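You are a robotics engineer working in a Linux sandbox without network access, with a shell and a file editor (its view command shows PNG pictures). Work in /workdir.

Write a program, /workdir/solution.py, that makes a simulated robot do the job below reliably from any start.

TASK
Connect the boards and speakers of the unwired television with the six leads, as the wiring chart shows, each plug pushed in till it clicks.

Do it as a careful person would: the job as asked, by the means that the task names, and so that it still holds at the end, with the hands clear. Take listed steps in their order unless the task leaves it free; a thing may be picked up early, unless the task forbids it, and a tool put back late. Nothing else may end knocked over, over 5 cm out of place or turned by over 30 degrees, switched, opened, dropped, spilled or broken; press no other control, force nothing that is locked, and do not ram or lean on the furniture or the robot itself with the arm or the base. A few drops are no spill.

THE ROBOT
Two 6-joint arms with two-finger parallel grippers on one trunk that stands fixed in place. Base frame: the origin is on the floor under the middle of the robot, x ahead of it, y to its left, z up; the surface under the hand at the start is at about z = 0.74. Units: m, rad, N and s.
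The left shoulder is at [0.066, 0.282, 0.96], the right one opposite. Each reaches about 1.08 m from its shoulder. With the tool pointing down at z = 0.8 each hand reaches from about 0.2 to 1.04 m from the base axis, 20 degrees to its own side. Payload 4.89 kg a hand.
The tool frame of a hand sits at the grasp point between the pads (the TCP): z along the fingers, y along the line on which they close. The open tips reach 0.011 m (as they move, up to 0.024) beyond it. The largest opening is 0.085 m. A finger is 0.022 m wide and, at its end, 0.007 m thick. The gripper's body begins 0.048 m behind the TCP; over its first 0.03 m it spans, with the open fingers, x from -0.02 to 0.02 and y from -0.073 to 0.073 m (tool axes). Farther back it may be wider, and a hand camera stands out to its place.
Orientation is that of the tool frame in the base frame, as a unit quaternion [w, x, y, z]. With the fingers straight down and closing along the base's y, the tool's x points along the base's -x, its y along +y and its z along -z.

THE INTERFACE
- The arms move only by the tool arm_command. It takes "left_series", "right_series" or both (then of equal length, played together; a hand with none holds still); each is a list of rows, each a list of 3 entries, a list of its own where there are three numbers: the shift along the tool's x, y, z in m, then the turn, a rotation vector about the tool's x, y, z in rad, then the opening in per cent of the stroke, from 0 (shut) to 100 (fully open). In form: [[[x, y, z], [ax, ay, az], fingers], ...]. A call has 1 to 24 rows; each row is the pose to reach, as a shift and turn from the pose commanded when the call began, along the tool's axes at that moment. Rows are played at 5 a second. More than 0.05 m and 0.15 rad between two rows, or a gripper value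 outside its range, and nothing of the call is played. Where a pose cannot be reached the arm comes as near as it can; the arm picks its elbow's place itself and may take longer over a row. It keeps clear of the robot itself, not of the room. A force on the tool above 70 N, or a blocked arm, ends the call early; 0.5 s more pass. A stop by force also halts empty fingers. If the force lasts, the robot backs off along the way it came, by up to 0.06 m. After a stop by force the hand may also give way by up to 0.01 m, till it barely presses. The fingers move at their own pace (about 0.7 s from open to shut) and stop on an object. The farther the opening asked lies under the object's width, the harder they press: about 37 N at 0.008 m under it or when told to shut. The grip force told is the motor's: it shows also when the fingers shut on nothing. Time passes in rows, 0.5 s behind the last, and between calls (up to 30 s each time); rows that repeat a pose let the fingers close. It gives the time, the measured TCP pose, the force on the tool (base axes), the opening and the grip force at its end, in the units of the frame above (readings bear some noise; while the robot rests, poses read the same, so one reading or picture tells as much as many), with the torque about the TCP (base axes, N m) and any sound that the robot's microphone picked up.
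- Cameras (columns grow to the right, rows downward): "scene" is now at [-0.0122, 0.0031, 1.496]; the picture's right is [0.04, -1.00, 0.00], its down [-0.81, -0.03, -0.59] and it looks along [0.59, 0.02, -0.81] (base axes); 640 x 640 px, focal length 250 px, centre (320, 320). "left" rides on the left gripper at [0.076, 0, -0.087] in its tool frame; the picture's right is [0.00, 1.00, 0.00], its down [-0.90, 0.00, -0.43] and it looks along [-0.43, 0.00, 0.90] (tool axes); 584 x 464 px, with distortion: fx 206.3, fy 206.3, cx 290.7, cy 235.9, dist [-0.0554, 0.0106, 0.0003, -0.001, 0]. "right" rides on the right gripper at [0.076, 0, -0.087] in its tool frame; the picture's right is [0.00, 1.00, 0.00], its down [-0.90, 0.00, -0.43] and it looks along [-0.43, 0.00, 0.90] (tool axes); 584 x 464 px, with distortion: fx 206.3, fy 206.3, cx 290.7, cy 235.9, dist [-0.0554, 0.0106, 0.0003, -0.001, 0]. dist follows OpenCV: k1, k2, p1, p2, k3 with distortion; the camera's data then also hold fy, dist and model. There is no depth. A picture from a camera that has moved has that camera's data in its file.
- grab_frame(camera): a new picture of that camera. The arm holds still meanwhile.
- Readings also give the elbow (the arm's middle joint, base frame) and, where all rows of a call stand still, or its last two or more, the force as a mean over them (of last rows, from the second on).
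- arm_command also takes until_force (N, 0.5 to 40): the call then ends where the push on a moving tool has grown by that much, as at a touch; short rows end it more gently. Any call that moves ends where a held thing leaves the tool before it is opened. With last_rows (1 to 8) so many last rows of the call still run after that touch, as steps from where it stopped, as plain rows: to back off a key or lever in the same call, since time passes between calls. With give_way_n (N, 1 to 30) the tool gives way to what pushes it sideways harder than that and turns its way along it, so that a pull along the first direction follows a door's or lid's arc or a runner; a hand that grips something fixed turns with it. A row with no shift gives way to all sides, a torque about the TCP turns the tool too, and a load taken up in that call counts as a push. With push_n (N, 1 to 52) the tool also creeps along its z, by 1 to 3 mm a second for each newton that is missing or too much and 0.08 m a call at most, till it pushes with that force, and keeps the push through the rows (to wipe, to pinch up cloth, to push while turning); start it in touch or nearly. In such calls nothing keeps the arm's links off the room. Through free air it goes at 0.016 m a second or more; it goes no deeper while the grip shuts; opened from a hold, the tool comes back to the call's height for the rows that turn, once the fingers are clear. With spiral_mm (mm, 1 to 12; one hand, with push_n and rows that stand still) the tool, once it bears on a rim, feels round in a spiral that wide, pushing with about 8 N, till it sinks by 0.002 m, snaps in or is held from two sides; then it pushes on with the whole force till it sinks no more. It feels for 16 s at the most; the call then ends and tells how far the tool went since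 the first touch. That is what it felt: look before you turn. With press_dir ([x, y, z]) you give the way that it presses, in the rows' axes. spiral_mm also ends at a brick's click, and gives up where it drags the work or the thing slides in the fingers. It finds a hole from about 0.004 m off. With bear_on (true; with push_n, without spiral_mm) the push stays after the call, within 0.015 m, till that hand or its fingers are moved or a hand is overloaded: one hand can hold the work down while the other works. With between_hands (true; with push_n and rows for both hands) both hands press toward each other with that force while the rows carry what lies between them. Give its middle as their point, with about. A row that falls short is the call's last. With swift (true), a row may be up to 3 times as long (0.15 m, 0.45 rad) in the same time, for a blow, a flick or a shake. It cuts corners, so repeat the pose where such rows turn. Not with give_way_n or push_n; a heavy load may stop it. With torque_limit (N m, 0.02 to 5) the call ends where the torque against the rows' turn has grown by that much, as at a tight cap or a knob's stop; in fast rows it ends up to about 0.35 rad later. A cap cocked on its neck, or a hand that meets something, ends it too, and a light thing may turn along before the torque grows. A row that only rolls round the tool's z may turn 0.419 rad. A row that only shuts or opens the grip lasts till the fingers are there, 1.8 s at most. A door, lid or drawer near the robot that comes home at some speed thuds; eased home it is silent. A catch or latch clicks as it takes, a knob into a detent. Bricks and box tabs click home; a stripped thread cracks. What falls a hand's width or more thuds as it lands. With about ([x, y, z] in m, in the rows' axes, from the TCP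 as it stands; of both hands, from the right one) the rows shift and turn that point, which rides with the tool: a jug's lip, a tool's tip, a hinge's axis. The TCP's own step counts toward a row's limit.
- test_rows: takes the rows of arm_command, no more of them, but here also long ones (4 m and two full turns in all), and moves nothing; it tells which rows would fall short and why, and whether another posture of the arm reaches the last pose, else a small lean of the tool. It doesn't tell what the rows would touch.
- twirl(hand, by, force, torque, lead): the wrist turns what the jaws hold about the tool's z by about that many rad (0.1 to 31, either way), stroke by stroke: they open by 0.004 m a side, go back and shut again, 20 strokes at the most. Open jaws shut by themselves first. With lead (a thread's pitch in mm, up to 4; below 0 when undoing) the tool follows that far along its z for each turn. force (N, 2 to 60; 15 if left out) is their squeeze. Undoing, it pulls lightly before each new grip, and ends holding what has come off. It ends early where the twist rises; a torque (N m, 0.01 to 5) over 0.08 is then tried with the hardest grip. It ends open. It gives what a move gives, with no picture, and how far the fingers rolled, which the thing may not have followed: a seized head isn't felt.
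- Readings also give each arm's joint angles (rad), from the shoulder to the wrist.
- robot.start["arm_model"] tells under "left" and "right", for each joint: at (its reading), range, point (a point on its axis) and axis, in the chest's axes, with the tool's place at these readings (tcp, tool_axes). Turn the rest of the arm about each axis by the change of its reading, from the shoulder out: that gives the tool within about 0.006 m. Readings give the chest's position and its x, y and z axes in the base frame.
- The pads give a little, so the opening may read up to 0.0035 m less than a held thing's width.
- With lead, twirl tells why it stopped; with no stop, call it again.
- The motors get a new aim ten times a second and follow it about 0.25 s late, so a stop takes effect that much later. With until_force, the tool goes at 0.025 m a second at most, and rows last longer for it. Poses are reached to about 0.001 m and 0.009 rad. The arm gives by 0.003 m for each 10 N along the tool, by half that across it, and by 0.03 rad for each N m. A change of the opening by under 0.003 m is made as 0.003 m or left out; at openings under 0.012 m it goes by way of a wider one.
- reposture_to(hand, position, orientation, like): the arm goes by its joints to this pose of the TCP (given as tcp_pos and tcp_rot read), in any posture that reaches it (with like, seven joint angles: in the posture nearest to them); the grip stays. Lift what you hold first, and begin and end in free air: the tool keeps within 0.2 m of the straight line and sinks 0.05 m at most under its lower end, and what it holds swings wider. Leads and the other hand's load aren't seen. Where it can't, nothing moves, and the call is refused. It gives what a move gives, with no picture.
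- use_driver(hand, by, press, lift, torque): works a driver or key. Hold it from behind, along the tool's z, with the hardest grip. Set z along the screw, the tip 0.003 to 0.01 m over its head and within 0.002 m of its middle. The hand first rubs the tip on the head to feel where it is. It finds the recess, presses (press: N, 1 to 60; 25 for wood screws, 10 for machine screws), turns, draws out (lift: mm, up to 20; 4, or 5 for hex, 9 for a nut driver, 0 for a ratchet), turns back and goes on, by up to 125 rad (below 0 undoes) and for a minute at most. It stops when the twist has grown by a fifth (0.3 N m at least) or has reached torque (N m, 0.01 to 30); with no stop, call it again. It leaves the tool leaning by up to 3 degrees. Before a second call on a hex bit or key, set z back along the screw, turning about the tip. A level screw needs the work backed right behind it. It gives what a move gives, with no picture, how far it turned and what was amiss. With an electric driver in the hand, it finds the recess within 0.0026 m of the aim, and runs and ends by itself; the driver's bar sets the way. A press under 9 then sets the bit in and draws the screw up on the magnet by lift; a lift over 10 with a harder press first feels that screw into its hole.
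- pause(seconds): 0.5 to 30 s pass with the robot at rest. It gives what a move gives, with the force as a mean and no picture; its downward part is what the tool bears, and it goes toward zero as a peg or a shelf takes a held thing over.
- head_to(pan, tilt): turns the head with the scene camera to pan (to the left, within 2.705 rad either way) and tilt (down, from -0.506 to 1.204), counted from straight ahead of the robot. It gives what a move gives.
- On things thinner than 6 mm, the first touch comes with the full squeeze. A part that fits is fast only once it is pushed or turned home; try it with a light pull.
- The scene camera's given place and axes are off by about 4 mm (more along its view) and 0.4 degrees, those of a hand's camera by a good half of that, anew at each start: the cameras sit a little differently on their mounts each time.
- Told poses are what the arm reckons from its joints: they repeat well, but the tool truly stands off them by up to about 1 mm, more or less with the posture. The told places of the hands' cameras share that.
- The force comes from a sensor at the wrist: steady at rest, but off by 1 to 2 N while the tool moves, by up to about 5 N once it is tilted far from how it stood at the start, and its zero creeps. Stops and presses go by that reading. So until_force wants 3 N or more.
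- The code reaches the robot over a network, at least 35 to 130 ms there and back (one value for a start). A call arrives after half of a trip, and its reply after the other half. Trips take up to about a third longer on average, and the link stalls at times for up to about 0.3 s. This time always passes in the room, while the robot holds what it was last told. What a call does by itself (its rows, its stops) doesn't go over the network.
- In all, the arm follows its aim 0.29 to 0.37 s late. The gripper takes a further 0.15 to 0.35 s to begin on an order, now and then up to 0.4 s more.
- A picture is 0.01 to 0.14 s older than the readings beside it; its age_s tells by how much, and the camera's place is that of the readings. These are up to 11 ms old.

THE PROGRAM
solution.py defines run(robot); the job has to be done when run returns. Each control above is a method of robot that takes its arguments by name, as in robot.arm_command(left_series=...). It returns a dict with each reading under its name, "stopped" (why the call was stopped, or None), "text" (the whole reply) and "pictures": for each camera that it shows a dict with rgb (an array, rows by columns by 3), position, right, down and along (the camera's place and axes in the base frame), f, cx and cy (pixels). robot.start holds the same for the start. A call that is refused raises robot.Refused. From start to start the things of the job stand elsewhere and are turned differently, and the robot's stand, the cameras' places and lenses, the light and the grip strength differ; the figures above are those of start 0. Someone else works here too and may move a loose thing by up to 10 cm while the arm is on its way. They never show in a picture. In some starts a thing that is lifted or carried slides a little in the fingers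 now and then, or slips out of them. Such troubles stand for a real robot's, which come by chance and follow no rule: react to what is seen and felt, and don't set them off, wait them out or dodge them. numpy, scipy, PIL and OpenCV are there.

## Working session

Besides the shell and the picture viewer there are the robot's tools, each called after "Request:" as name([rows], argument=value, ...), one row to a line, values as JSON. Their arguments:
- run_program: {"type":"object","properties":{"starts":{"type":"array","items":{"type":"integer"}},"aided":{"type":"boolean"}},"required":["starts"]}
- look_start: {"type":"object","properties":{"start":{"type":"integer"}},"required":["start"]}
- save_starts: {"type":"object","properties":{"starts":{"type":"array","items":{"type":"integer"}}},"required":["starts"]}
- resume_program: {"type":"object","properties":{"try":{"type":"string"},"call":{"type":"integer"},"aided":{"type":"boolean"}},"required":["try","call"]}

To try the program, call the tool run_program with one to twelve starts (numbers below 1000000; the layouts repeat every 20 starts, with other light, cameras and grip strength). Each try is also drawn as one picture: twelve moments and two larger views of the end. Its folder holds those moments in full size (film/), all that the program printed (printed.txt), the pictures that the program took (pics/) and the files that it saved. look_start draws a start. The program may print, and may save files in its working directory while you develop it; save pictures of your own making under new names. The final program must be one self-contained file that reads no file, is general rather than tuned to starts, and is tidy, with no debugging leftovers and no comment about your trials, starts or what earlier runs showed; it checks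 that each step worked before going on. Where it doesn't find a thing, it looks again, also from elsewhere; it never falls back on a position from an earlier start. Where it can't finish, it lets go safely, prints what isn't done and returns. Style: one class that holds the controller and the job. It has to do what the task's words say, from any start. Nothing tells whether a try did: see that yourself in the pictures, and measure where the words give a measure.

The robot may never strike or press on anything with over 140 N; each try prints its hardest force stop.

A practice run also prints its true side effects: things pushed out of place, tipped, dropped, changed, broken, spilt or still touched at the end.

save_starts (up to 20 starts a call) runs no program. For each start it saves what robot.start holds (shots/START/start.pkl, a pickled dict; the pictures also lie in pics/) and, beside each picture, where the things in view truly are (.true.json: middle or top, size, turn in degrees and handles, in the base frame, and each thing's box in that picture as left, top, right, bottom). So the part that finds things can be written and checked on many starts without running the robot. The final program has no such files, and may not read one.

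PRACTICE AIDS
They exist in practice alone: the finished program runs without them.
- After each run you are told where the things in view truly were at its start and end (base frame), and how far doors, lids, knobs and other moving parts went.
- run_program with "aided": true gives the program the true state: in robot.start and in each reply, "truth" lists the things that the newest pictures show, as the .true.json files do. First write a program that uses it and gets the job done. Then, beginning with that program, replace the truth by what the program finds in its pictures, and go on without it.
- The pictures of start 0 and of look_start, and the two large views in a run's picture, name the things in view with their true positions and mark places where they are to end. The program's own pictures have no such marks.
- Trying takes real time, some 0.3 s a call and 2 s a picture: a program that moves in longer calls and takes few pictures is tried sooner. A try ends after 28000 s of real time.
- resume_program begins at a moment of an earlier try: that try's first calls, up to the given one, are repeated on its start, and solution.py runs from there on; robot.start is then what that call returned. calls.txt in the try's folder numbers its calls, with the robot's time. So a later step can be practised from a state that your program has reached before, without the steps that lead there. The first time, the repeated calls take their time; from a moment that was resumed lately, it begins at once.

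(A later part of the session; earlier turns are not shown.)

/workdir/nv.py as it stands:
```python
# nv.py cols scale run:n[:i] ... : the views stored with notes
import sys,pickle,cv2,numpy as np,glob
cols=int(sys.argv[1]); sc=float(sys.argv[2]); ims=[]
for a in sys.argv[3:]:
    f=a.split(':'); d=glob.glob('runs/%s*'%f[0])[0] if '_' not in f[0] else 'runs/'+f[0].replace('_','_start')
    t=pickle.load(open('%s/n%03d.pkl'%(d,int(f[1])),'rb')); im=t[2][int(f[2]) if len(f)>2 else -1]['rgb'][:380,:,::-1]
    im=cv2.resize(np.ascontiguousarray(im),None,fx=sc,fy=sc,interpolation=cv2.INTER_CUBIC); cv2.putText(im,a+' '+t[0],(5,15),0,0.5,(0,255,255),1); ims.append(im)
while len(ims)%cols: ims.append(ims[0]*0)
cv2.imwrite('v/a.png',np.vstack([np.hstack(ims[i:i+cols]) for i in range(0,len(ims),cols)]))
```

```bash
cd /workdir; for r in 015_start61 015_start79 015_start36 015_start48 015_start52 015_start44 013_start42; do echo $r; grep -E " (held|push|socket) " runs/$r/log.txt | awk '/ held /{h=$6" "$(NF-1)" "$NF} / socket /{s=$7} / push /{ if ($NF=="False" || prev=="False") {gsub(/[][]/,""); printf "  %s %s %s: %s x%.1f y%.1f z%.1f F %.0f %.0f %.0f %s\n",$4,h,s,$6,$7,$8,$9,$10,$11,$12,$13} prev=$NF}' | cut -c1-100; done; python3 nv.py 1 2.0 015_61:21
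```

```text
015_start61
  L blue TRUE(-1,-0,1 p4) speaker: 4.50 x-1.6 y0.1 z0.5 F 16 -1 2 False
  L blue TRUE(-1,-0,1 p4) speaker: 9 x0.8 y0.2 z0.6 F 18 -2 0 False
  L blue TRUE(-1,-0,1 p4) speaker: 13 x10.2 y0.0 z0.5 F 11 -1 0 False
  L blue TRUE(-1,-0,-0 p1) speaker: 4.50 x0.1 y0.4 z0.5 F 11 -1 0 False
  L blue TRUE(-1,-0,-0 p1) speaker: 9 x6.2 y0.1 z0.5 F 11 -1 1 False
  L blue TRUE(-1,-0,-0 p1) speaker: 13 x15.6 y0.8 z0.4 F 12 -3 0 False
  L blue TRUE(-0,-0,1 p20) speaker: 4.50 x1.2 y0.2 z0.9 F 8 0 1 True
  L white TRUE(-1,0,-0 p-3) PANEL: 4.50 x-2.7 y-0.4 z-0.2 F 17 4 -1 False
  L white TRUE(-1,0,-0 p-3) PANEL: 9 x-2.4 y-0.3 z-0.0 F 18 4 -1 False
  L white TRUE(-1,0,-0 p-3) PANEL: 13 x4.0 y-0.6 z0.5 F 14 1 -2 False
  L white TRUE(-1,-1,0 p0) PANEL: 4.50 x-2.4 y0.8 z0.6 F 15 2 -1 False
  L white TRUE(-1,-1,0 p0) PANEL: 9 x0.1 y-0.1 z0.5 F 15 5 -2 False
  L white TRUE(-1,-1,0 p0) PANEL: 13 x5.8 y0.1 z-0.2 F 18 3 -2 True
015_start79
  L blue TRUE(-2,-0,0 p11) speaker: 4.50 x-0.4 y-0.3 z0.6 F 9 1 -1 False
  L blue TRUE(-1,-1,1 p0) LEFT: 4.50 x0.1 y-0.2 z0.2 F 12 1 -1 True
  L yellow TRUE(0,0,1 p0) outlet: 4.50 x-2.1 y0.0 z0.5 F 15 2 -0 False
  L yellow TRUE(0,0,1 p0) outlet: 9 x0.9 y-0.2 z0.3 F 12 2 1 True
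  L grey TRUE(0,-1,1 p0) KEYS: 4.50 x-1.8 y0.8 z0.4 F 14 3 -2 False
  L grey TRUE(0,-1,1 p0) KEYS: 9 x1.6 y0.7 z0.4 F 11 -1 -2 True
  L white TRUE(-0,-0,-2 p0) PANEL: 4.50 x-2.6 y-0.4 z0.4 F 16 2 -1 False
  L white TRUE(-0,-0,-2 p0) PANEL: 9 x0.3 y-0.3 z0.0 F 12 2 -0 True
  L red TRUE(-1,-0,2 p5) SUPPLY: 4.50 x-3.0 y-0.3 z0.3 F 15 4 0 False
  L red TRUE(-1,-0,2 p5) SUPPLY: 9 x0.1 y-0.4 z0.3 F 13 3 -0 True
015_start36
  L yellow TRUE(-2,-0,-1 p4) board: 4.50 x-1.5 y-0.3 z0.4 F 15 0 -1 False
  L yellow TRUE(-2,-0,-1 p4) board: 9 x1.4 y-0.4 z0.2 F 16 2 -2 True
  R grey TRUE(-3,1,-1 p5) board: 4.50 x-1.3 y-0.2 z0.2 F 17 2 0 False
  R grey TRUE(-3,1,-1 p5) board: 9 x3.0 y0.2 z0.2 F 12 2 2 True
  L red TRUE(-2,-0,-2 p7) outlet: 4.50 x-1.4 y-0.3 z0.7 F 14 4 -1 False
  L red TRUE(-2,-0,-2 p7) outlet: 9 x1.8 y-0.5 z0.7 F 14 5 1 True
015_start48
  L red TRUE(-3,0,-1 p4) outlet: 4.50 x-2.0 y0.0 z0.4 F 14 2 -0 False
  L red TRUE(-3,0,-1 p4) outlet: 9 x1.4 y-0.0 z0.1 F 13 2 1 True
  L green -0.0 0.0> RIGHT: 4.50 x-0.6 y0.3 z0.6 F 14 -0 -5 False
  L green -0.0 0.0> RIGHT: 9 x2.5 y0.2 z0.6 F 14 -2 -5 True
015_start52
  L white TRUE(-2,-1,-1 p4) PANEL: 4.50 x-1.4 y-0.1 z0.5 F 15 2 -3 False
  L white TRUE(1,-0,-0 p-6) board: 4.50 x-0.5 y0.7 z0.2 F 17 -4 -6 True
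  L red TRUE(-3,0,-2 p12) SUPPLY: 4.50 x-1.1 y-0.1 z0.8 F 15 2 -4 False
  L red TRUE(-3,0,-2 p12) SUPPLY: 9 x0.7 y0.1 z0.9 F 19 3 -4 False
  L red TRUE(-3,0,-2 p12) SUPPLY: 13 x7.8 y0.9 z0.7 F 15 2 -5 False
  L red TRUE(-1,-1,0 p1) SUPPLY: 4.50 x-2.0 y-0.1 z0.3 F 14 3 -2 False
  L red TRUE(-1,-1,0 p1) SUPPLY: 9 x1.2 y-0.3 z0.0 F 14 2 -2 True
015_start44
  L green TRUE(-2,-0,-1 p19) speaker: 4.50 x0.5 y-0.1 z1.4 F 14 2 -4 False
  L green TRUE(-2,-0,-1 p19) speaker: 9 x3.8 y-0.1 z1.2 F 18 4 -4 True
013_start42
  L blue TRUE(-4,0,-2 p-5) speaker: 4.50 x0.4 y-0.1 z1.0 F 12 -1 1 False
  L blue TRUE(-4,0,-2 p-5) speaker: 8 x4.0 y0.1 z0.9 F 14 -1 1 True
  L grey TRUE(1,0,1 p0) KEYS: 4.50 x-1.4 y0.3 z0.3 F 9 2 -1 False
  R white TRUE(1,0,1 p-2) PANEL: 4.50 x-3.0 y-0.1 z0.3 F 14 -0 -1 False
  R white TRUE(1,0,1 p-2) PANEL: 8 x-3.0 y-0.2 z0.2 F 15 -3 -1 False
  R white TRUE(1,-0,1 p-9) PANEL: 4.50 x-2.9 y-0.2 z-0.0 F 15 -5 -0 False
  R white TRUE(1,-0,1 p-9) PANEL: 8 x-2.5 y-0.4 z-0.1 F 13 -5 -2 False
  R white TRUE(0,0,-0 p5) PANEL: 4.50 x-2.7 y0.2 z0.3 F 14 -3 -2 False
  R white TRUE(0,0,-0 p5) PANEL: 8 x-2.3 y0.0 z0.3 F 15 -4 -2 FalseTraceback (most recent call last):
  File "/workdir/nv.py", line 6, in <module>
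    t=pickle.load(open('%s/n%03d.pkl'%(d,int(f[1])),'rb')); im=t[2][int(f[2]) if len(f)>2 else -1]['rgb'][:380,:,::-1]
                  ~~~~^^^^^^^^^^^^^^^^^^^^^^^^^^^^^^^^^^^
FileNotFoundError: [Errno 2] No such file or directory: 'runs/015_start61/n021.pkl'
```

```bash
cd /workdir && cat mk.sh && wc -l src/*.py && cat src/a_head.py
```

```text
#!/bin/bash
cd /workdir; cat src/a_head.py src/b_vision.py src/c_arm.py src/d_job.py src/z_dev.py > solution.py; [ -n "$1" ] && echo "$1" >> solution.py; python3 -c "import solution"
   65 src/a_head.py
  279 src/b_vision.py
   93 src/c_arm.py
  526 src/d_job.py
   73 src/y_collect.py
   62 src/z_dev.py
 1098 total
"""Wires the television: six leads, twelve plugs, each pushed home till it clicks.

Plugs, sockets, the set and the fingers are modelled as coloured boxes and found by
comparing the colour steps across their edges with the pictures. Poses are 4x4 matrices
in metres. A plug's frame sits in the front face of its body, x along the nose and z
through the crimps; it equals the frame of its socket when the plug is home.
"""
from functools import lru_cache
from itertools import product
from types import SimpleNamespace

import cv2
import numpy as np
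from scipy.spatial.transform import Rotation

MM = 0.001
DEG = np.pi / 180

# Heights over the table (mm) of the surfaces on which a plug can lie, and of the socket axes.
MAT, CHASSIS, BOARD, SOCKET_AXIS = 8, 23, 33, 37.7
TABLE_Z = 0.74
TRAVEL_Z = TABLE_Z + 0.115
HANDS = ("left", "right")
STROKE = 0.085
HANG = 0.085  # How far behind a held plug the other one hangs.
CHART_X, STAGE_X = 150, -265  # Behind the set stands the chart; before it the table is free (set's frame, mm).
TRIES, ROUNDS, TIME_LIMIT = 9, 3, 5000

# Socket mouths in the set's frame: x, y (mm) and the heading (degrees) in which a plug enters.
SOCKETS = {
    "source board": (117, 40, 0),
    "main PANEL": (92, -75, -90),
    "main SUPPLY": (48, -75, -90),
    "main KEYS": (7, -75, -90),
    "main LEFT": (-30, -75, -90),
    "main RIGHT": (-64, -75, -90),
    "right speaker": (-120, -75, -90),
    "key board": (-114, 20, 180),
    "left speaker": (-98, 135, 180),
    "LED board": (-58, 190, 90),
    "LED outlet": (14, 125, 90),
    "supply outlet": (62, 125, 90),
}

# The wiring chart, in the order of work; sizes and places in mm in the set's frame. A lead is
# first looked for beside the set at y = `beside`. While its first socket is plugged, the free
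# plug lies at `rest`.
LEADS = {
    "blue": SimpleNamespace(width=11, length=254, beside=-440, rest=(97, -25), sockets=("left speaker", "main LEFT")),
    "yellow": SimpleNamespace(width=15, length=190, beside=350, rest=(-62, -15), sockets=("LED board", "LED outlet")),
    "grey": SimpleNamespace(width=19, length=195, beside=-390, rest=(88, -12), sockets=("key board", "main KEYS")),
    "white": SimpleNamespace(width=27, length=170, beside=-330, rest=(50, 95), sockets=("main PANEL", "source board")),
    "red": SimpleNamespace(width=23, length=216, beside=290, rest=(-112, -28), sockets=("supply outlet", "main SUPPLY")),
    "green": SimpleNamespace(width=11, length=150, beside=410, rest=(-78, 88), sockets=("main RIGHT", "right speaker")),
}

COLOURS = {
    "plastic": (205, 198, 192), "crimps": (140, 135, 132), "socket": (205, 195, 180), "slot": (85, 78, 68),
    "red": (160, 48, 45), "yellow": (180, 145, 40), "green": (45, 120, 62), "blue": (40, 58, 135),
    "grey": (105, 105, 103), "white": (200, 198, 194), "steel": (165, 162, 172), "board": (70, 115, 68),
    "paper board": (145, 115, 65), "pale board": (160, 155, 152), "black": (38, 38, 40),
    "pad": (30, 30, 31), "finger": (70, 70, 72),
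}
TEXTURED = ("crimps", "slot", "board", "paper board")
HUE_GAIN = 1.5
```

```bash
cd /workdir && cat src/d_job.py
```

```text
class Wiring:
    """Controller and job. One hand works at a time; a step that fails raises RuntimeError."""

    def __init__(self, robot):
        self.robot = robot
        self.state = robot.start
        self.random = np.random.default_rng(0)
        self.hand = HANDS[0]
        self.aim = {hand: self.tool(hand) for hand in HANDS}
        self.opening = dict.fromkeys(HANDS, STROKE)
        self.mount = {}  # The pose of each hand's camera in its tool's frame.
        self.set, self.set_known = None, False
        self.held = None  # The pose of the held plug in the tool's frame.
        self.refuge = None  # Where the held plug is put down if it cannot go on.
        self.home, self.home_in_doubt = set(), False
        self.likely = {colour: [] for colour in LEADS}  # Places where loose plugs are expected.
        self.laid = set()  # Leads that were laid into the set before; they are laid a little otherwise next time.
        self.spurned = []  # Poses at which a plug could not be gripped.

    # Moving

    def call(self, control, **arguments):
        """Uses a control of the robot and listens for a plug coming out."""
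        reply = getattr(self.robot, control)(**arguments)
        self.home_in_doubt |= heard(reply, "pop")
        return reply

    def tool(self, hand=None):
        """The measured pose of a tool."""
        hand = hand or self.hand
        w, *xyz = self.state[hand + "_tcp_rot"]
        pose = frame(self.state[hand + "_tcp_pos"])
        pose[:3, :3] = Rotation.from_quat([*xyz, w]).as_matrix()
        return pose

    def width(self):
        return self.state[self.hand + "_grip_width"] / MM

    def play(self, poses, **options):
        """Plays tool poses as rows and tells why they were stopped, if they were."""
        hand = self.hand
        for first in range(0, len(poses), 22):
            part = poses[first:first + 22]
            rows = [[step[:3, 3].tolist(), Rotation.from_matrix(step[:3, :3]).as_rotvec().tolist(),
                     100 * self.opening[hand] / STROKE] for step in np.linalg.inv(self.aim[hand]) @ part]
            self.state = self.call("arm_command", **{hand + "_series": rows}, **options)
            self.aim[hand] = self.tool() if self.state["stopped"] else part[-1]
            if self.state["stopped"]:
                return self.state["stopped"]
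        return None

    def move(self, *goals, step=0.04, eased=False):
        """Goes through free air by way of these tool poses and comes to rest at the last."""
        poses = [self.aim[self.hand]]
        for goal in goals:
            poses += path(self.hand, poses[-1], goal, step, eased)
        stopped = self.play(poses[1:] + poses[-1:] * 2)
        if stopped:
            raise RuntimeError(stopped)
        tool = self.tool()
        self.aim[self.hand] = tool if distance(tool, poses[-1]) > 0.004 else shifted(
            poses[-1], (tool - poses[-1])[:3, 3] / 2)

    def arrive(self, *goals, step):
        """Like move, where the last pose has to be met closely."""
        self.move(*goals, step=step)
        if distance(self.tool(), goals[-1]) > 2.5 * MM:
            raise RuntimeError("the arm does not reach far enough")

    def travel(self, goal):
        here = self.aim[self.hand]
        level = max(here[2, 3], goal[2, 3], TRAVEL_Z)
        self.move(at_height(here, level), at_height(goal, level), goal)

    def feel(self, goal, force=3, step=0.4 * MM):
        """Creeps toward a pose and tells whether something was met on the way."""
        return bool(self.play(path(self.hand, self.aim[self.hand], goal, step), until_force=force))

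    def grip(self, opening):
        self.opening[self.hand] = opening
        self.play([self.aim[self.hand]])

    def carrying(self, plug):
        """The tool pose that brings the held plug to this pose."""
        return plug @ np.linalg.inv(self.held)

    def park(self):
        self.travel(at_height(self.aim[self.hand], max(TABLE_Z + 0.25, self.aim[self.hand][2, 3])))
        self.opening[self.hand] = STROKE
        self.travel(frame((0.45, 0.62 if self.hand == "left" else -0.62, TABLE_Z + 0.28), np.pi, roll=np.pi))

    def use(self, hand):
        if hand != self.hand:
            self.park()
            self.hand = hand

    # Places

    def spot(self, x, y):
        """Where the middle of a plug would lie at this place (mm) in the set's frame."""
        return apply(self.set, np.array([x, y, ground(x, y) + 4.5]) * MM)

    def place(self, pose):
        return tuple((np.linalg.inv(self.set) @ pose)[:2, 3] / MM)

    def lying(self, pose):
        """The pose of a plug that lies level on whatever is under this one."""
        return frame(self.spot(*self.place(pose)), angles(pose)[0])

    def socket(self, name):
        return self.set @ socket_frame(name)

    def off_chart(self, tool):
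        """The tool's pose, drawn back if it would come near the chart."""
        return shifted(tool, min(CHART_X - 30 - self.place(tool)[0], 0) * MM * self.set[:3, 0])

    # Seeing

    def picture(self, camera):
        return self.call("grab_frame", camera=camera)["pictures"][camera]

    def look(self):
        view = make_view(self.picture(self.hand), self.tool() @ self.mount[self.hand])
        blank_gripper(view, self.tool(), self.width() * MM)
        return view

    def look_over(self, point, height=0.18):
        """A view from above a point, or from as near to that as an arm reaches, clear of the chart."""
        spare = {hand: posture(hand, frame(point, roll=np.pi))[2] for hand in HANDS}
        if spare[self.hand] < min(-0.04, max(spare.values()) - 0.03):
            self.use(max(spare, key=spare.get))
        here, choices = self.aim[self.hand], []
        for yaw in heading(here) + np.arange(0, 360, 20) * DEG:
            above = frame(point + (0, 0, height), yaw, roll=np.pi) @ frame(-self.mount[self.hand][:3, 3])
            tool = within_reach(self.hand, self.off_chart(above) if self.set_known else above)
            if abs(posture(self.hand, tool)[1]) < 2.75:
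                choices.append((abs(wrist_turn(self.hand, here, tool)) + 25 * distance(tool, above), tool))
        self.travel(min(choices, key=lambda choice: choice[0])[1])
        return self.look()

    def calibrate(self):
        """Parks the hand and finds its camera's place from two pictures of the open fingers."""
        picture = self.robot.start["pictures"][self.hand]
        told = np.linalg.inv(self.aim[self.hand]) @ make_view(picture).pose
        told[:3, :3] = Rotation.from_matrix(told[:3, :3]).as_matrix()
        self.park()
        views = [make_view(shot, told) for shot in (picture, self.picture(self.hand))]
        pose = fit(views, finger_model(), np.eye(4), (1.8, 1.8, 1.8, 0, 0, 0), 2.5 * MM, count=600)[1]
        score, pose = fit(views, finger_model(), pose, (0.5, 0.5, 0.5, 0, 0, 0), 1 * MM, count=1000)
        note("mount", score, pose[:3, 3] / MM)
        self.mount[self.hand] = np.linalg.inv(pose) @ told

    def guess_set(self):
        """Rough poses of the television: where it was last seen, then as the head's camera shows it."""
        if self.set is not None:
            yield self.set
        turns = [frame(yaw=yaw * DEG) for yaw in range(-24, 25, 4)]
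        for pan, tilt in ((0.12, 0.8), (0.4, 0.7), (-0.2, 0.9)):
            self.park()
            self.call("head_to", pan=pan, tilt=tilt)
            view = make_view(self.picture("scene"))
            for _, pose in scan(view, set_model(), np.array([0.72, 0.1, TABLE_Z]), 0.35, turns, 16 * MM, 2, count=400):
                yield pose

    def find_set(self):
        """Measures the television with a hand's camera, and believes the pose if the sockets show there."""
        for pose in self.guess_set():
            views = [self.look_over(apply(pose, (-0.03, y, 0)), 0.3) for y in (-0.07, 0.07)]
            rough, pose = fit(views, set_model(), pose, (10, 10, 0, 0, 0, 3), 10 * MM, count=600)
            score, pose = fit(views, set_model(self.home), pose, (2, 2, 0, 0, 0, 0.7), 4 * MM, count=900)
            sockets = [max(fit([view], socket_model(name, 0 if name in self.home else None), pose @ socket_frame(name),
                               (1.5, 1.5, 0, 0, 0, 0), 2.5 * MM, count=100, rounds=5)[0] for view in views)
                       for name in SOCKETS]
            note("set", rough, score, pose, np.array(sockets))
            note("setviews", "set", views, [(score, pose)])
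            if np.median(sockets) > 0.14:
                self.set, self.set_known = pose, True
                return
        raise RuntimeError("the television was not found")

    def suspects(self, colour, view, middle):
        """Poses around a point at which a view seems to show a loose plug of this colour, the best first."""
        model, turns = plug_model(colour), [frame(yaw=yaw * DEG) for yaw in range(0, 360, 12)]
        found = [fit([view], model, pose, (1, 1, 0, 0, 0, 6), 2.2 * MM) for dx in (-0.035, 0.035) for dy in (-0.035, 0.035)
                 for _, pose in scan(view, model, middle + (dx, dy, 0), 0.038, turns, 2.5 * MM, 4)]
        taken = [offset(self.socket(name), 11) for name in SOCKETS] + [self.socket(name) for name in self.home] + self.spurned
        poses = []
        note("candidates", colour, [view], sorted(found, key=lambda entry: -entry[0])[:4])
        for score, pose in sorted(found, key=lambda entry: -entry[0]):
            if (score > 0.12 and self.place(pose)[0] < CHART_X and worn_colour([view], LEADS[colour].width, pose) == colour
                    and not any(overlap(view, pose, other) for other in taken + poses)):
                poses.append(pose)
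        return poses[:2]

    def examine(self, colour, first, pose):
        """Looks at a suspect from other sides; if it is a plug of this colour, gives its pose and the views."""
        aside = self.tool()[:3, 1] * 0.04
        aside *= 1 if aside @ (pose - first.pose)[:3, 3] > 0 else -1
        views = [first, self.look_over(pose[:3, 3] + aside, 0.17)]
        ray, rise = (first.pose - pose)[:3, 3], (self.lying(pose) - pose)[2, 3]
        pose = max((fit(views, plug_model(colour), shifted(pose, ray * (rise + up * MM) / ray[2]), (1, 1, 2, 0, 0, 4),
                        2.5 * MM, count=120, rounds=5) for up in range(-14, 29, 7)), key=lambda entry: entry[0])[1]
        score, pose = fit_plug(views, colour, pose)
        if 0.11 < score < 0.25:
            views.append(self.look_over(pose[:3, 3] + np.cross(aside, (0, 0, 1.4)), 0.16))
            score, pose = fit_plug(views, colour, pose)
        note("plug", colour, views, [(score, pose)])
        return (pose, views) if score > 0.16 and worn_colour(views, LEADS[colour].width, pose) == colour else None

    def find_plug(self, colour):
        """Searches for a loose plug, first where it is likely to be and then all round."""
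        lead = LEADS[colour]
        anchors = [SOCKETS[name][:2] for name in lead.sockets if name in self.home]
        places = self.likely[colour][:3] + (anchors or [(-lead.length / 2 - 15, lead.beside)])
        places += [np.add(places[0], step) for step in ((40, 0), (-40, 0), (0, 40), (0, -40))]
        around = [(x, y) for x in range(-420, 91, 125) for y in range(-625, 626, 125)
                  if all(np.hypot(x - ax, y - ay) < lead.length + 90 for ax, ay in anchors)]
        for place in places + sorted(around, key=lambda place: np.hypot(*np.subtract(place, places[0]))):
            middle = self.spot(*place) + (*self.random.uniform(-0.008, 0.008, 2), 0)
            view = self.look_over(middle)
            for pose in self.suspects(colour, view, middle):
                found = self.examine(colour, view, pose)
                if found:
                    self.likely[colour].insert(0, self.place(found[0]))
                    return found
        self.spurned = []
        raise RuntimeError(f"no loose {colour} plug was found")

    def is_seated(self, name):
        """Whether a socket is seen with its plug fully home."""
        socket, views = self.socket(name), []
        for aside in (-25, 25):
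            views.append(self.look_over(offset(socket, -10, aside)[:3, 3], 0.15))
            scores = [fit(views, socket_model(name, gap), socket, (2.5, 2.5, 1, 0, 0, 0), 2.2 * MM)[0]
                      for gap in (0, 3.5, 7, 11)]
            note("seated", name, views, [(scores[0], socket)], np.array(scores))
            if scores[0] == max(scores) > 0.2:
                return True
        return scores[0] == max(scores) > 0.16

    def inspect(self):
        """Looks at every plug that was pushed home, and strikes off those that are not."""
        self.home_in_doubt = False
        for colour, lead in LEADS.items():
            for name in lead.sockets:
                if name in self.home and not self.is_seated(name):
                    self.home.remove(name)
                    self.likely[colour].insert(0, SOCKETS[name][:2])

    # Handling

    def choose_grasp(self, colour, plug, goal, anchor=None, via=None):
        """The handiest hand and grasp that reach both poses of the plug, and nearly reach the one on the way.

        If the lead's other end is fixed at `anchor`, the wrist must turn the way that the cable bends.
        For more reach the plug may be taken with a slight roll, which it follows as the fingers close.
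        """
        choices = []
        for hand, side, lean in product(HANDS, (1, -1), range(-15, 46, 5)):
            hold = grasp(LEADS[colour].width, side, side * lean * DEG)
            for roll in (0, 4, -4, 8, -8) if spare_reach(hand, goal @ hold) > 0.002 else ():
                tools = [plug @ frame(roll=roll * DEG) @ hold, goal @ hold]
                spare = min(spare_reach(hand, tool) for tool in tools)
                if spare > 0.002 and (anchor is None or abs(wrist_turn(hand, *tools) - bend(anchor, plug, goal)) < np.pi):
                    stretch = max(0, 0.02 - spare) + (0 if via is None else max(0, -posture(hand, via @ hold)[2]))
                    cost = 20 + abs(lean) + 2 * abs(roll) + 4 * (side < 0) + 6 * (hand != self.hand) + 600 * stretch
                    choices.append(SimpleNamespace(cost=cost, hand=hand, hold=hold, roll=roll * DEG, side=side, lean=side * lean))
        return min(choices, key=lambda choice: choice.cost, default=None)

    def choose_route(self, colour, plug, socket, rest):
        """The first grasp on the handiest way to the socket, and where before the set to grip anew, if anywhere."""
        via = touchdown(colour, rest, offset(socket, -14))
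        routes = [(None, self.choose_grasp(colour, plug, socket, via=via))]
        for way, y in product((-1, 1), (-100, 0, 100)):
            stage = self.set @ frame(np.array([STAGE_X, y + way * LEADS[colour].length / 2, 4.5]) * MM, way * np.pi / 2)
            routes.append((stage, self.choose_grasp(colour, plug, stage), self.choose_grasp(colour, stage, socket, via=via)))
        routes = [route for route in routes if all(route[1:])]
        return min(routes, key=lambda route: sum(leg.cost for leg in route[1:]), default=(None, None))[:2]

    def take(self, colour, plug, views, choice):
        """Grips a loose plug by its sides and lifts it, first drawing it out of any socket."""
        self.spurned.append(plug)
        if choice is None:
            raise RuntimeError(f"the {colour} plug is out of reach")
        note("grasp", choice.hand, choice.side, choice.lean, round(choice.roll / DEG))
        width, hold = LEADS[colour].width * MM, frame(roll=choice.roll) @ choice.hold
        self.use(choice.hand)
        self.opening[self.hand] = wide = width + 0.008
        self.travel(shifted(plug @ hold, (0, 0, 0.024)))
        view = self.look()
        score = fit([view], plug_model(colour), plug, (1.5, 1.5, 0, 0, 0, 3), 2.2 * MM)[0]
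        note("before", colour, [view], [(score, plug)])
        if score < 0.11:
            raise RuntimeError(f"the {colour} plug is no longer there")
        score, plug = fit_plug(views + [view], colour, plug)
        note("plug", colour, views + [view], [(score, plug)])
        tool, growth = plug @ hold, fingertip(width) - fingertip(wide)
        self.move(offset(tool, z=-18), step=0.02)
        if (self.feel(offset(tool, z=-3), force=4, step=1.5 * MM)
                or self.feel(shifted(tool, (0, 0, -growth - 2 * MM)))):
            rise = self.tool()[2, 3] + growth * abs(tool[2, 2]) + 0.5 * MM - tool[2, 3]
            note("touch", rise / MM)
            if rise > 5 * MM:
                raise RuntimeError(f"something is in the fingers' way at the {colour} plug")
            tool = shifted(tool, (0, 0, rise))
        self.arrive(tool, step=0.003)
        self.held, self.refuge = np.linalg.inv(choice.hold), self.lying(plug)
        self.grip(0)
        self.check_grip(colour)
        self.spurned = []
        if any(distance(plug, self.socket(name)) < 0.009 for name in SOCKETS):
            self.refuge = self.lying(offset(plug, -32))
            tool = shifted(tool, -0.012 * plug[:3, 0])
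            self.move(tool, step=0.004)
        for rise, back in ((0.012, 0), (0.03, 0.004)):
            if self.feel(shifted(tool, (0, 0, rise) - back * plug[:3, 0]), force=10, step=3 * MM):
                raise RuntimeError(f"the {colour} plug does not come up freely")

    def check_grip(self, colour):
        note("width", self.width())
        if abs(self.width() - LEADS[colour].width) > 1.3:
            raise RuntimeError(f"the fingers do not hold the {colour} plug")

    def lay_lead(self, colour, rest, end):
        """Lifts the whole lead, sets the hanging plug down at `rest` and draws the held one to `end`."""
        length, landing = (LEADS[colour].length + 20) * MM, touchdown(colour, rest, end)
        plug = self.tool() @ self.held
        plug = frame(plug[:3, 3], angles(plug)[0])
        high, drop = TABLE_Z + 0.075 + length, landing[2, 3] - rest[2]
        self.move(*(self.off_chart(self.carrying(plug @ frame((share * (HANG - length), 0, up * drop - 0.03))))
                    for share, up in ((0.1, 0.45), (0.45, 0.8), (1, 1))), step=0.02)
        self.move(at_height(self.aim[self.hand], high + 0.02), step=0.02)
        self.move(self.carrying(at_height(landing, high)), step=0.035, eased=True)
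        self.check_grip(colour)
        run_out = np.linalg.norm((end - landing)[:2, 3])
        for ahead, up in ((0, 1), (0.3, 0.87), (0.6, 0.66), (0.85, 0.42)):
            self.move(self.carrying(landing @ frame((run_out * ahead, 0, drop * (up - 1)))), step=0.012)
        self.move(self.carrying(end), step=0.012)

    def sighting_pose(self, name, other_end):
        """Where to hold a plug so that the camera sees its socket past the fingers."""
        socket = self.socket(name)
        if self.held[0, 0] > 0:
            return offset(socket, -14 - 12 * max(self.held[2, 0], 0), 0, 28)
        side = np.sign(apply(np.linalg.inv(socket), other_end)[1])
        return offset(socket, 12 - 35 * self.held[2, 0], side * (self.width() + 16), 35)

    def sight_socket(self, colour, name):
        """Measures the held plug and its socket in one view, and gives the socket's pose."""
        self.check_grip(colour)
        view, model = self.look(), plug_model(colour)
        own = [SimpleNamespace(**{**vars(view), "pose": self.mount[self.hand]})]
        held = max((fit(own, model, offset(self.held, x), (1.5, 0.5, 0, 0, 0, 0), 2.2 * MM, rounds=6) for x in (-4, 0, 4, 8)),
                   key=lambda entry: entry[0])[1]
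        score, held = fit(own, model, held, (0.5, 0.3, 0, 0, 0, 0), 1.5 * MM)
        note("held", colour, own, [(score, held)], np.linalg.inv(self.held) @ held)
        slide, self.held = (np.linalg.inv(self.held) @ held)[0, 3] / MM, held
        if not -3.5 < slide < 5:
            raise RuntimeError(f"the {colour} plug has slid in the fingers")
        socket = fit([view], socket_model(name), self.socket(name), (2.5, 2.5, 0, 0, 0, 0), 2.5 * MM)[1]
        score, socket = fit([view], socket_model(name), socket, (0.6, 0.6, 0, 0, 0, 0), 1.5 * MM)
        note("socket", name, [view], [(score, socket)], np.linalg.inv(self.socket(name)) @ socket)
        if score < 0.19:
            self.set_known = False
            raise RuntimeError(f"the {name} socket is not where it was")
        self.set = shifted(self.set, (socket - self.socket(name))[:3, 3])
        return socket

    def relative(self, socket):
        """Where (mm) the held plug is in the frame of a socket."""
        return (np.linalg.inv(socket) @ self.tool() @ self.held)[:3, 3] / MM

    def touch_roof(self, socket, x, z):
        """Lowers the held plug from (x, z) onto a socket's roof and gives the height of the touch (all in mm)."""
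        above = self.carrying(offset(socket, x, 0, z))
        self.move(at_height(self.aim[self.hand], max(above[2, 3], self.aim[self.hand][2, 3])),
                  at_height(above, max(above[2, 3], self.aim[self.hand][2, 3])), above, step=0.008)
        if not self.feel(shifted(above, (0, 0, -12 * MM))):
            raise RuntimeError("the plug missed the roof of its socket")
        return self.relative(socket)[2]

    def gauge(self, socket):
        """Finds the held plug's height and pitch from where its body and then its nose touch the socket's roof."""
        body = self.touch_roof(socket, 5, 16)
        nose = self.touch_roof(socket, -2.8, body + 1.5)
        excess = body - nose - 1.8
        pitch = -excess / (7.8 if excess > 0 else 5.8)
        note("roof", round(body, 2), round(nose, 2), round(pitch / DEG, 1))
        if abs(pitch) > 0.35:
            raise RuntimeError("the plug sits askew in the fingers")
        level = offset(self.held, z=7.3 + pitch * (2.8 if excess > 0 else 5.8) - nose)
        self.move(shifted(self.aim[self.hand], (0, 0, 3 * MM)), step=0.004)
        for share in (1, 0.75, 0.5, 0.25, 0):
            self.held = level @ frame(pitch=share * pitch)
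            if spare_reach(self.hand, self.carrying(socket)) > -0.002:
                return

    def plug_in(self, colour, name):
        """Lines the held plug up with its socket and pushes, each time harder, till it clicks."""
        socket = self.sight_socket(colour, name)
        self.gauge(socket)
        self.arrive(*(self.carrying(offset(socket, x, 0, z)) for x, z in ((-12, 10.5), (-12, 0), (-9, 0))), step=0.004)
        depth = 0
        for beyond, step in ((4.5, 5), (9, 20), (13, 20)):
            self.play(path(self.hand, self.aim[self.hand], self.carrying(offset(socket, depth + beyond)), step * MM))
            clicked, depth = heard(self.state, "snap"), self.relative(socket)[0]
            note("push", beyond, self.relative(socket), -np.array(self.state[self.hand + "_force"]) @ socket[:3, :3], clicked)
            self.play([self.carrying(offset(socket, depth if clicked else depth - 2))] * 2)
            if clicked or heard(self.state, "snap"):
                self.home.add(name)
                self.set = shifted(self.set, max(depth - 1, 0) * MM * socket[:3, 0])
                return self.release(colour)
        self.set_known = False
        self.move(self.carrying(offset(socket, depth - 12)), step=2 * MM)
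        raise RuntimeError(f"the {colour} plug did not click into the {name} socket")

    def release(self, colour):
        self.held = None
        self.grip((max(self.width(), LEADS[colour].width) + 7) * MM)
        clear = offset(self.aim[self.hand], z=-15)
        self.move(clear, at_height(clear, max(clear[2, 3], TRAVEL_Z)), step=0.012)

    def put_down(self, colour):
        """Sets the held plug down at its refuge, by touch, and lets go."""
        try:
            if self.width() > 1.5:
                goal, here = self.carrying(self.refuge), self.aim[self.hand]
                if distance(goal, here) > 0.008:
                    level = max(here[2, 3], goal[2, 3] + 0.035)
                    self.move(at_height(here, level), at_height(goal, level), shifted(goal, (0, 0, 0.035)), step=0.012)
                self.feel(shifted(goal, (0, 0, -3 * MM)), step=1.2 * MM)
        finally:
            self.likely[colour].insert(0, self.place(self.tool() @ self.held))
            self.release(colour)

    # The job

    def first_plug(self, colour):
        """Lays a lead into the set and plugs one end in, or first lays it before the set to grip it anew."""
        lead = LEADS[colour]
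        name = lead.sockets[0]
        plug, views = self.find_plug(colour)
        rest = self.spot(*(lead.rest + self.random.uniform(-12, 12, 2) * (colour in self.laid)))
        socket = self.socket(name)
        before = self.lying(offset(socket, -32))
        in_place = (distance(plug, before) < 0.025 and plug[:3, 0] @ socket[:3, 0] > 0.5
                    and self.choose_grasp(colour, plug, socket, offset(socket, -150) @ frame(yaw=np.pi)))
        stage, choice = (None, in_place) if in_place else self.choose_route(colour, plug, socket, rest)
        self.take(colour, plug, views, choice)
        if stage is not None:
            note("stage", colour)
            self.refuge = stage
            self.lay_lead(colour, offset(stage, -lead.length)[:3, 3], offset(stage, z=35))
            return self.put_down(colour)
        self.refuge, self.likely[colour] = before, [lead.rest]
        if in_place:
            self.approach(name, rest)
        else:
            self.laid.add(colour)
            self.lay_lead(colour, rest, self.sighting_pose(name, rest))
        self.plug_in(colour, name)

    def second_plug(self, colour):
        """Swings the free plug of a lead round to its socket and plugs it in."""
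        name, other = sorted(LEADS[colour].sockets, key=self.home.__contains__)
        self.spurned = []
        plug, views = self.find_plug(colour)
        anchor = self.socket(other)
        self.take(colour, plug, views, self.choose_grasp(colour, plug, self.socket(name), anchor))
        self.approach(name, anchor[:3, 3])
        self.plug_in(colour, name)

    def approach(self, name, other_end):
        tool = self.carrying(self.sighting_pose(name, other_end))
        self.move(shifted(tool, (0, 0, 0.015)), tool, step=0.012)

    def attempt(self, step, *arguments):
        """Runs a step and tells whether it went through."""
        try:
            step(*arguments)
            return True
        except (RuntimeError, self.robot.Refused) as trouble:
            print("Trouble:", trouble)
            return False

    def advance(self, colour):
        """Takes the next step that this lead needs."""
        if not self.set_known:
            self.find_set()
        if self.home_in_doubt:
            self.inspect()
        plugged = self.home.intersection(LEADS[colour].sockets)
        if len(plugged) < 2:
            (self.second_plug if plugged else self.first_plug)(colour)

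    def connect(self, colour):
        """Plugs in both ends of a lead; if the second end keeps failing, starts over with the first."""
        failures = 0
        for _ in range(TRIES):
            plugged = self.home.intersection(LEADS[colour].sockets)
            if len(plugged) == 2 or self.state["clock"] > TIME_LIMIT:
                return
            if plugged and failures >= 3:
                self.home -= plugged
                self.likely[colour], failures = [SOCKETS[name][:2] for name in plugged], 0
            failures = 0 if self.attempt(self.advance, colour) else failures + 1
            if self.held is not None:
                self.attempt(self.put_down, colour)

    def run(self):
        for self.hand in reversed(HANDS):
            self.calibrate()
        for _ in range(ROUNDS):
            for colour in LEADS:
                self.connect(colour)
            if self.set_known and self.attempt(self.inspect) and len(self.home) == len(SOCKETS):
                break
        self.attempt(self.park)
        missing = [name for name in SOCKETS if name not in self.home]
        print("Not plugged in: " + ", ".join(missing) if missing else "All twelve plugs are home.")


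def run(robot):
    Wiring(robot).run()
```

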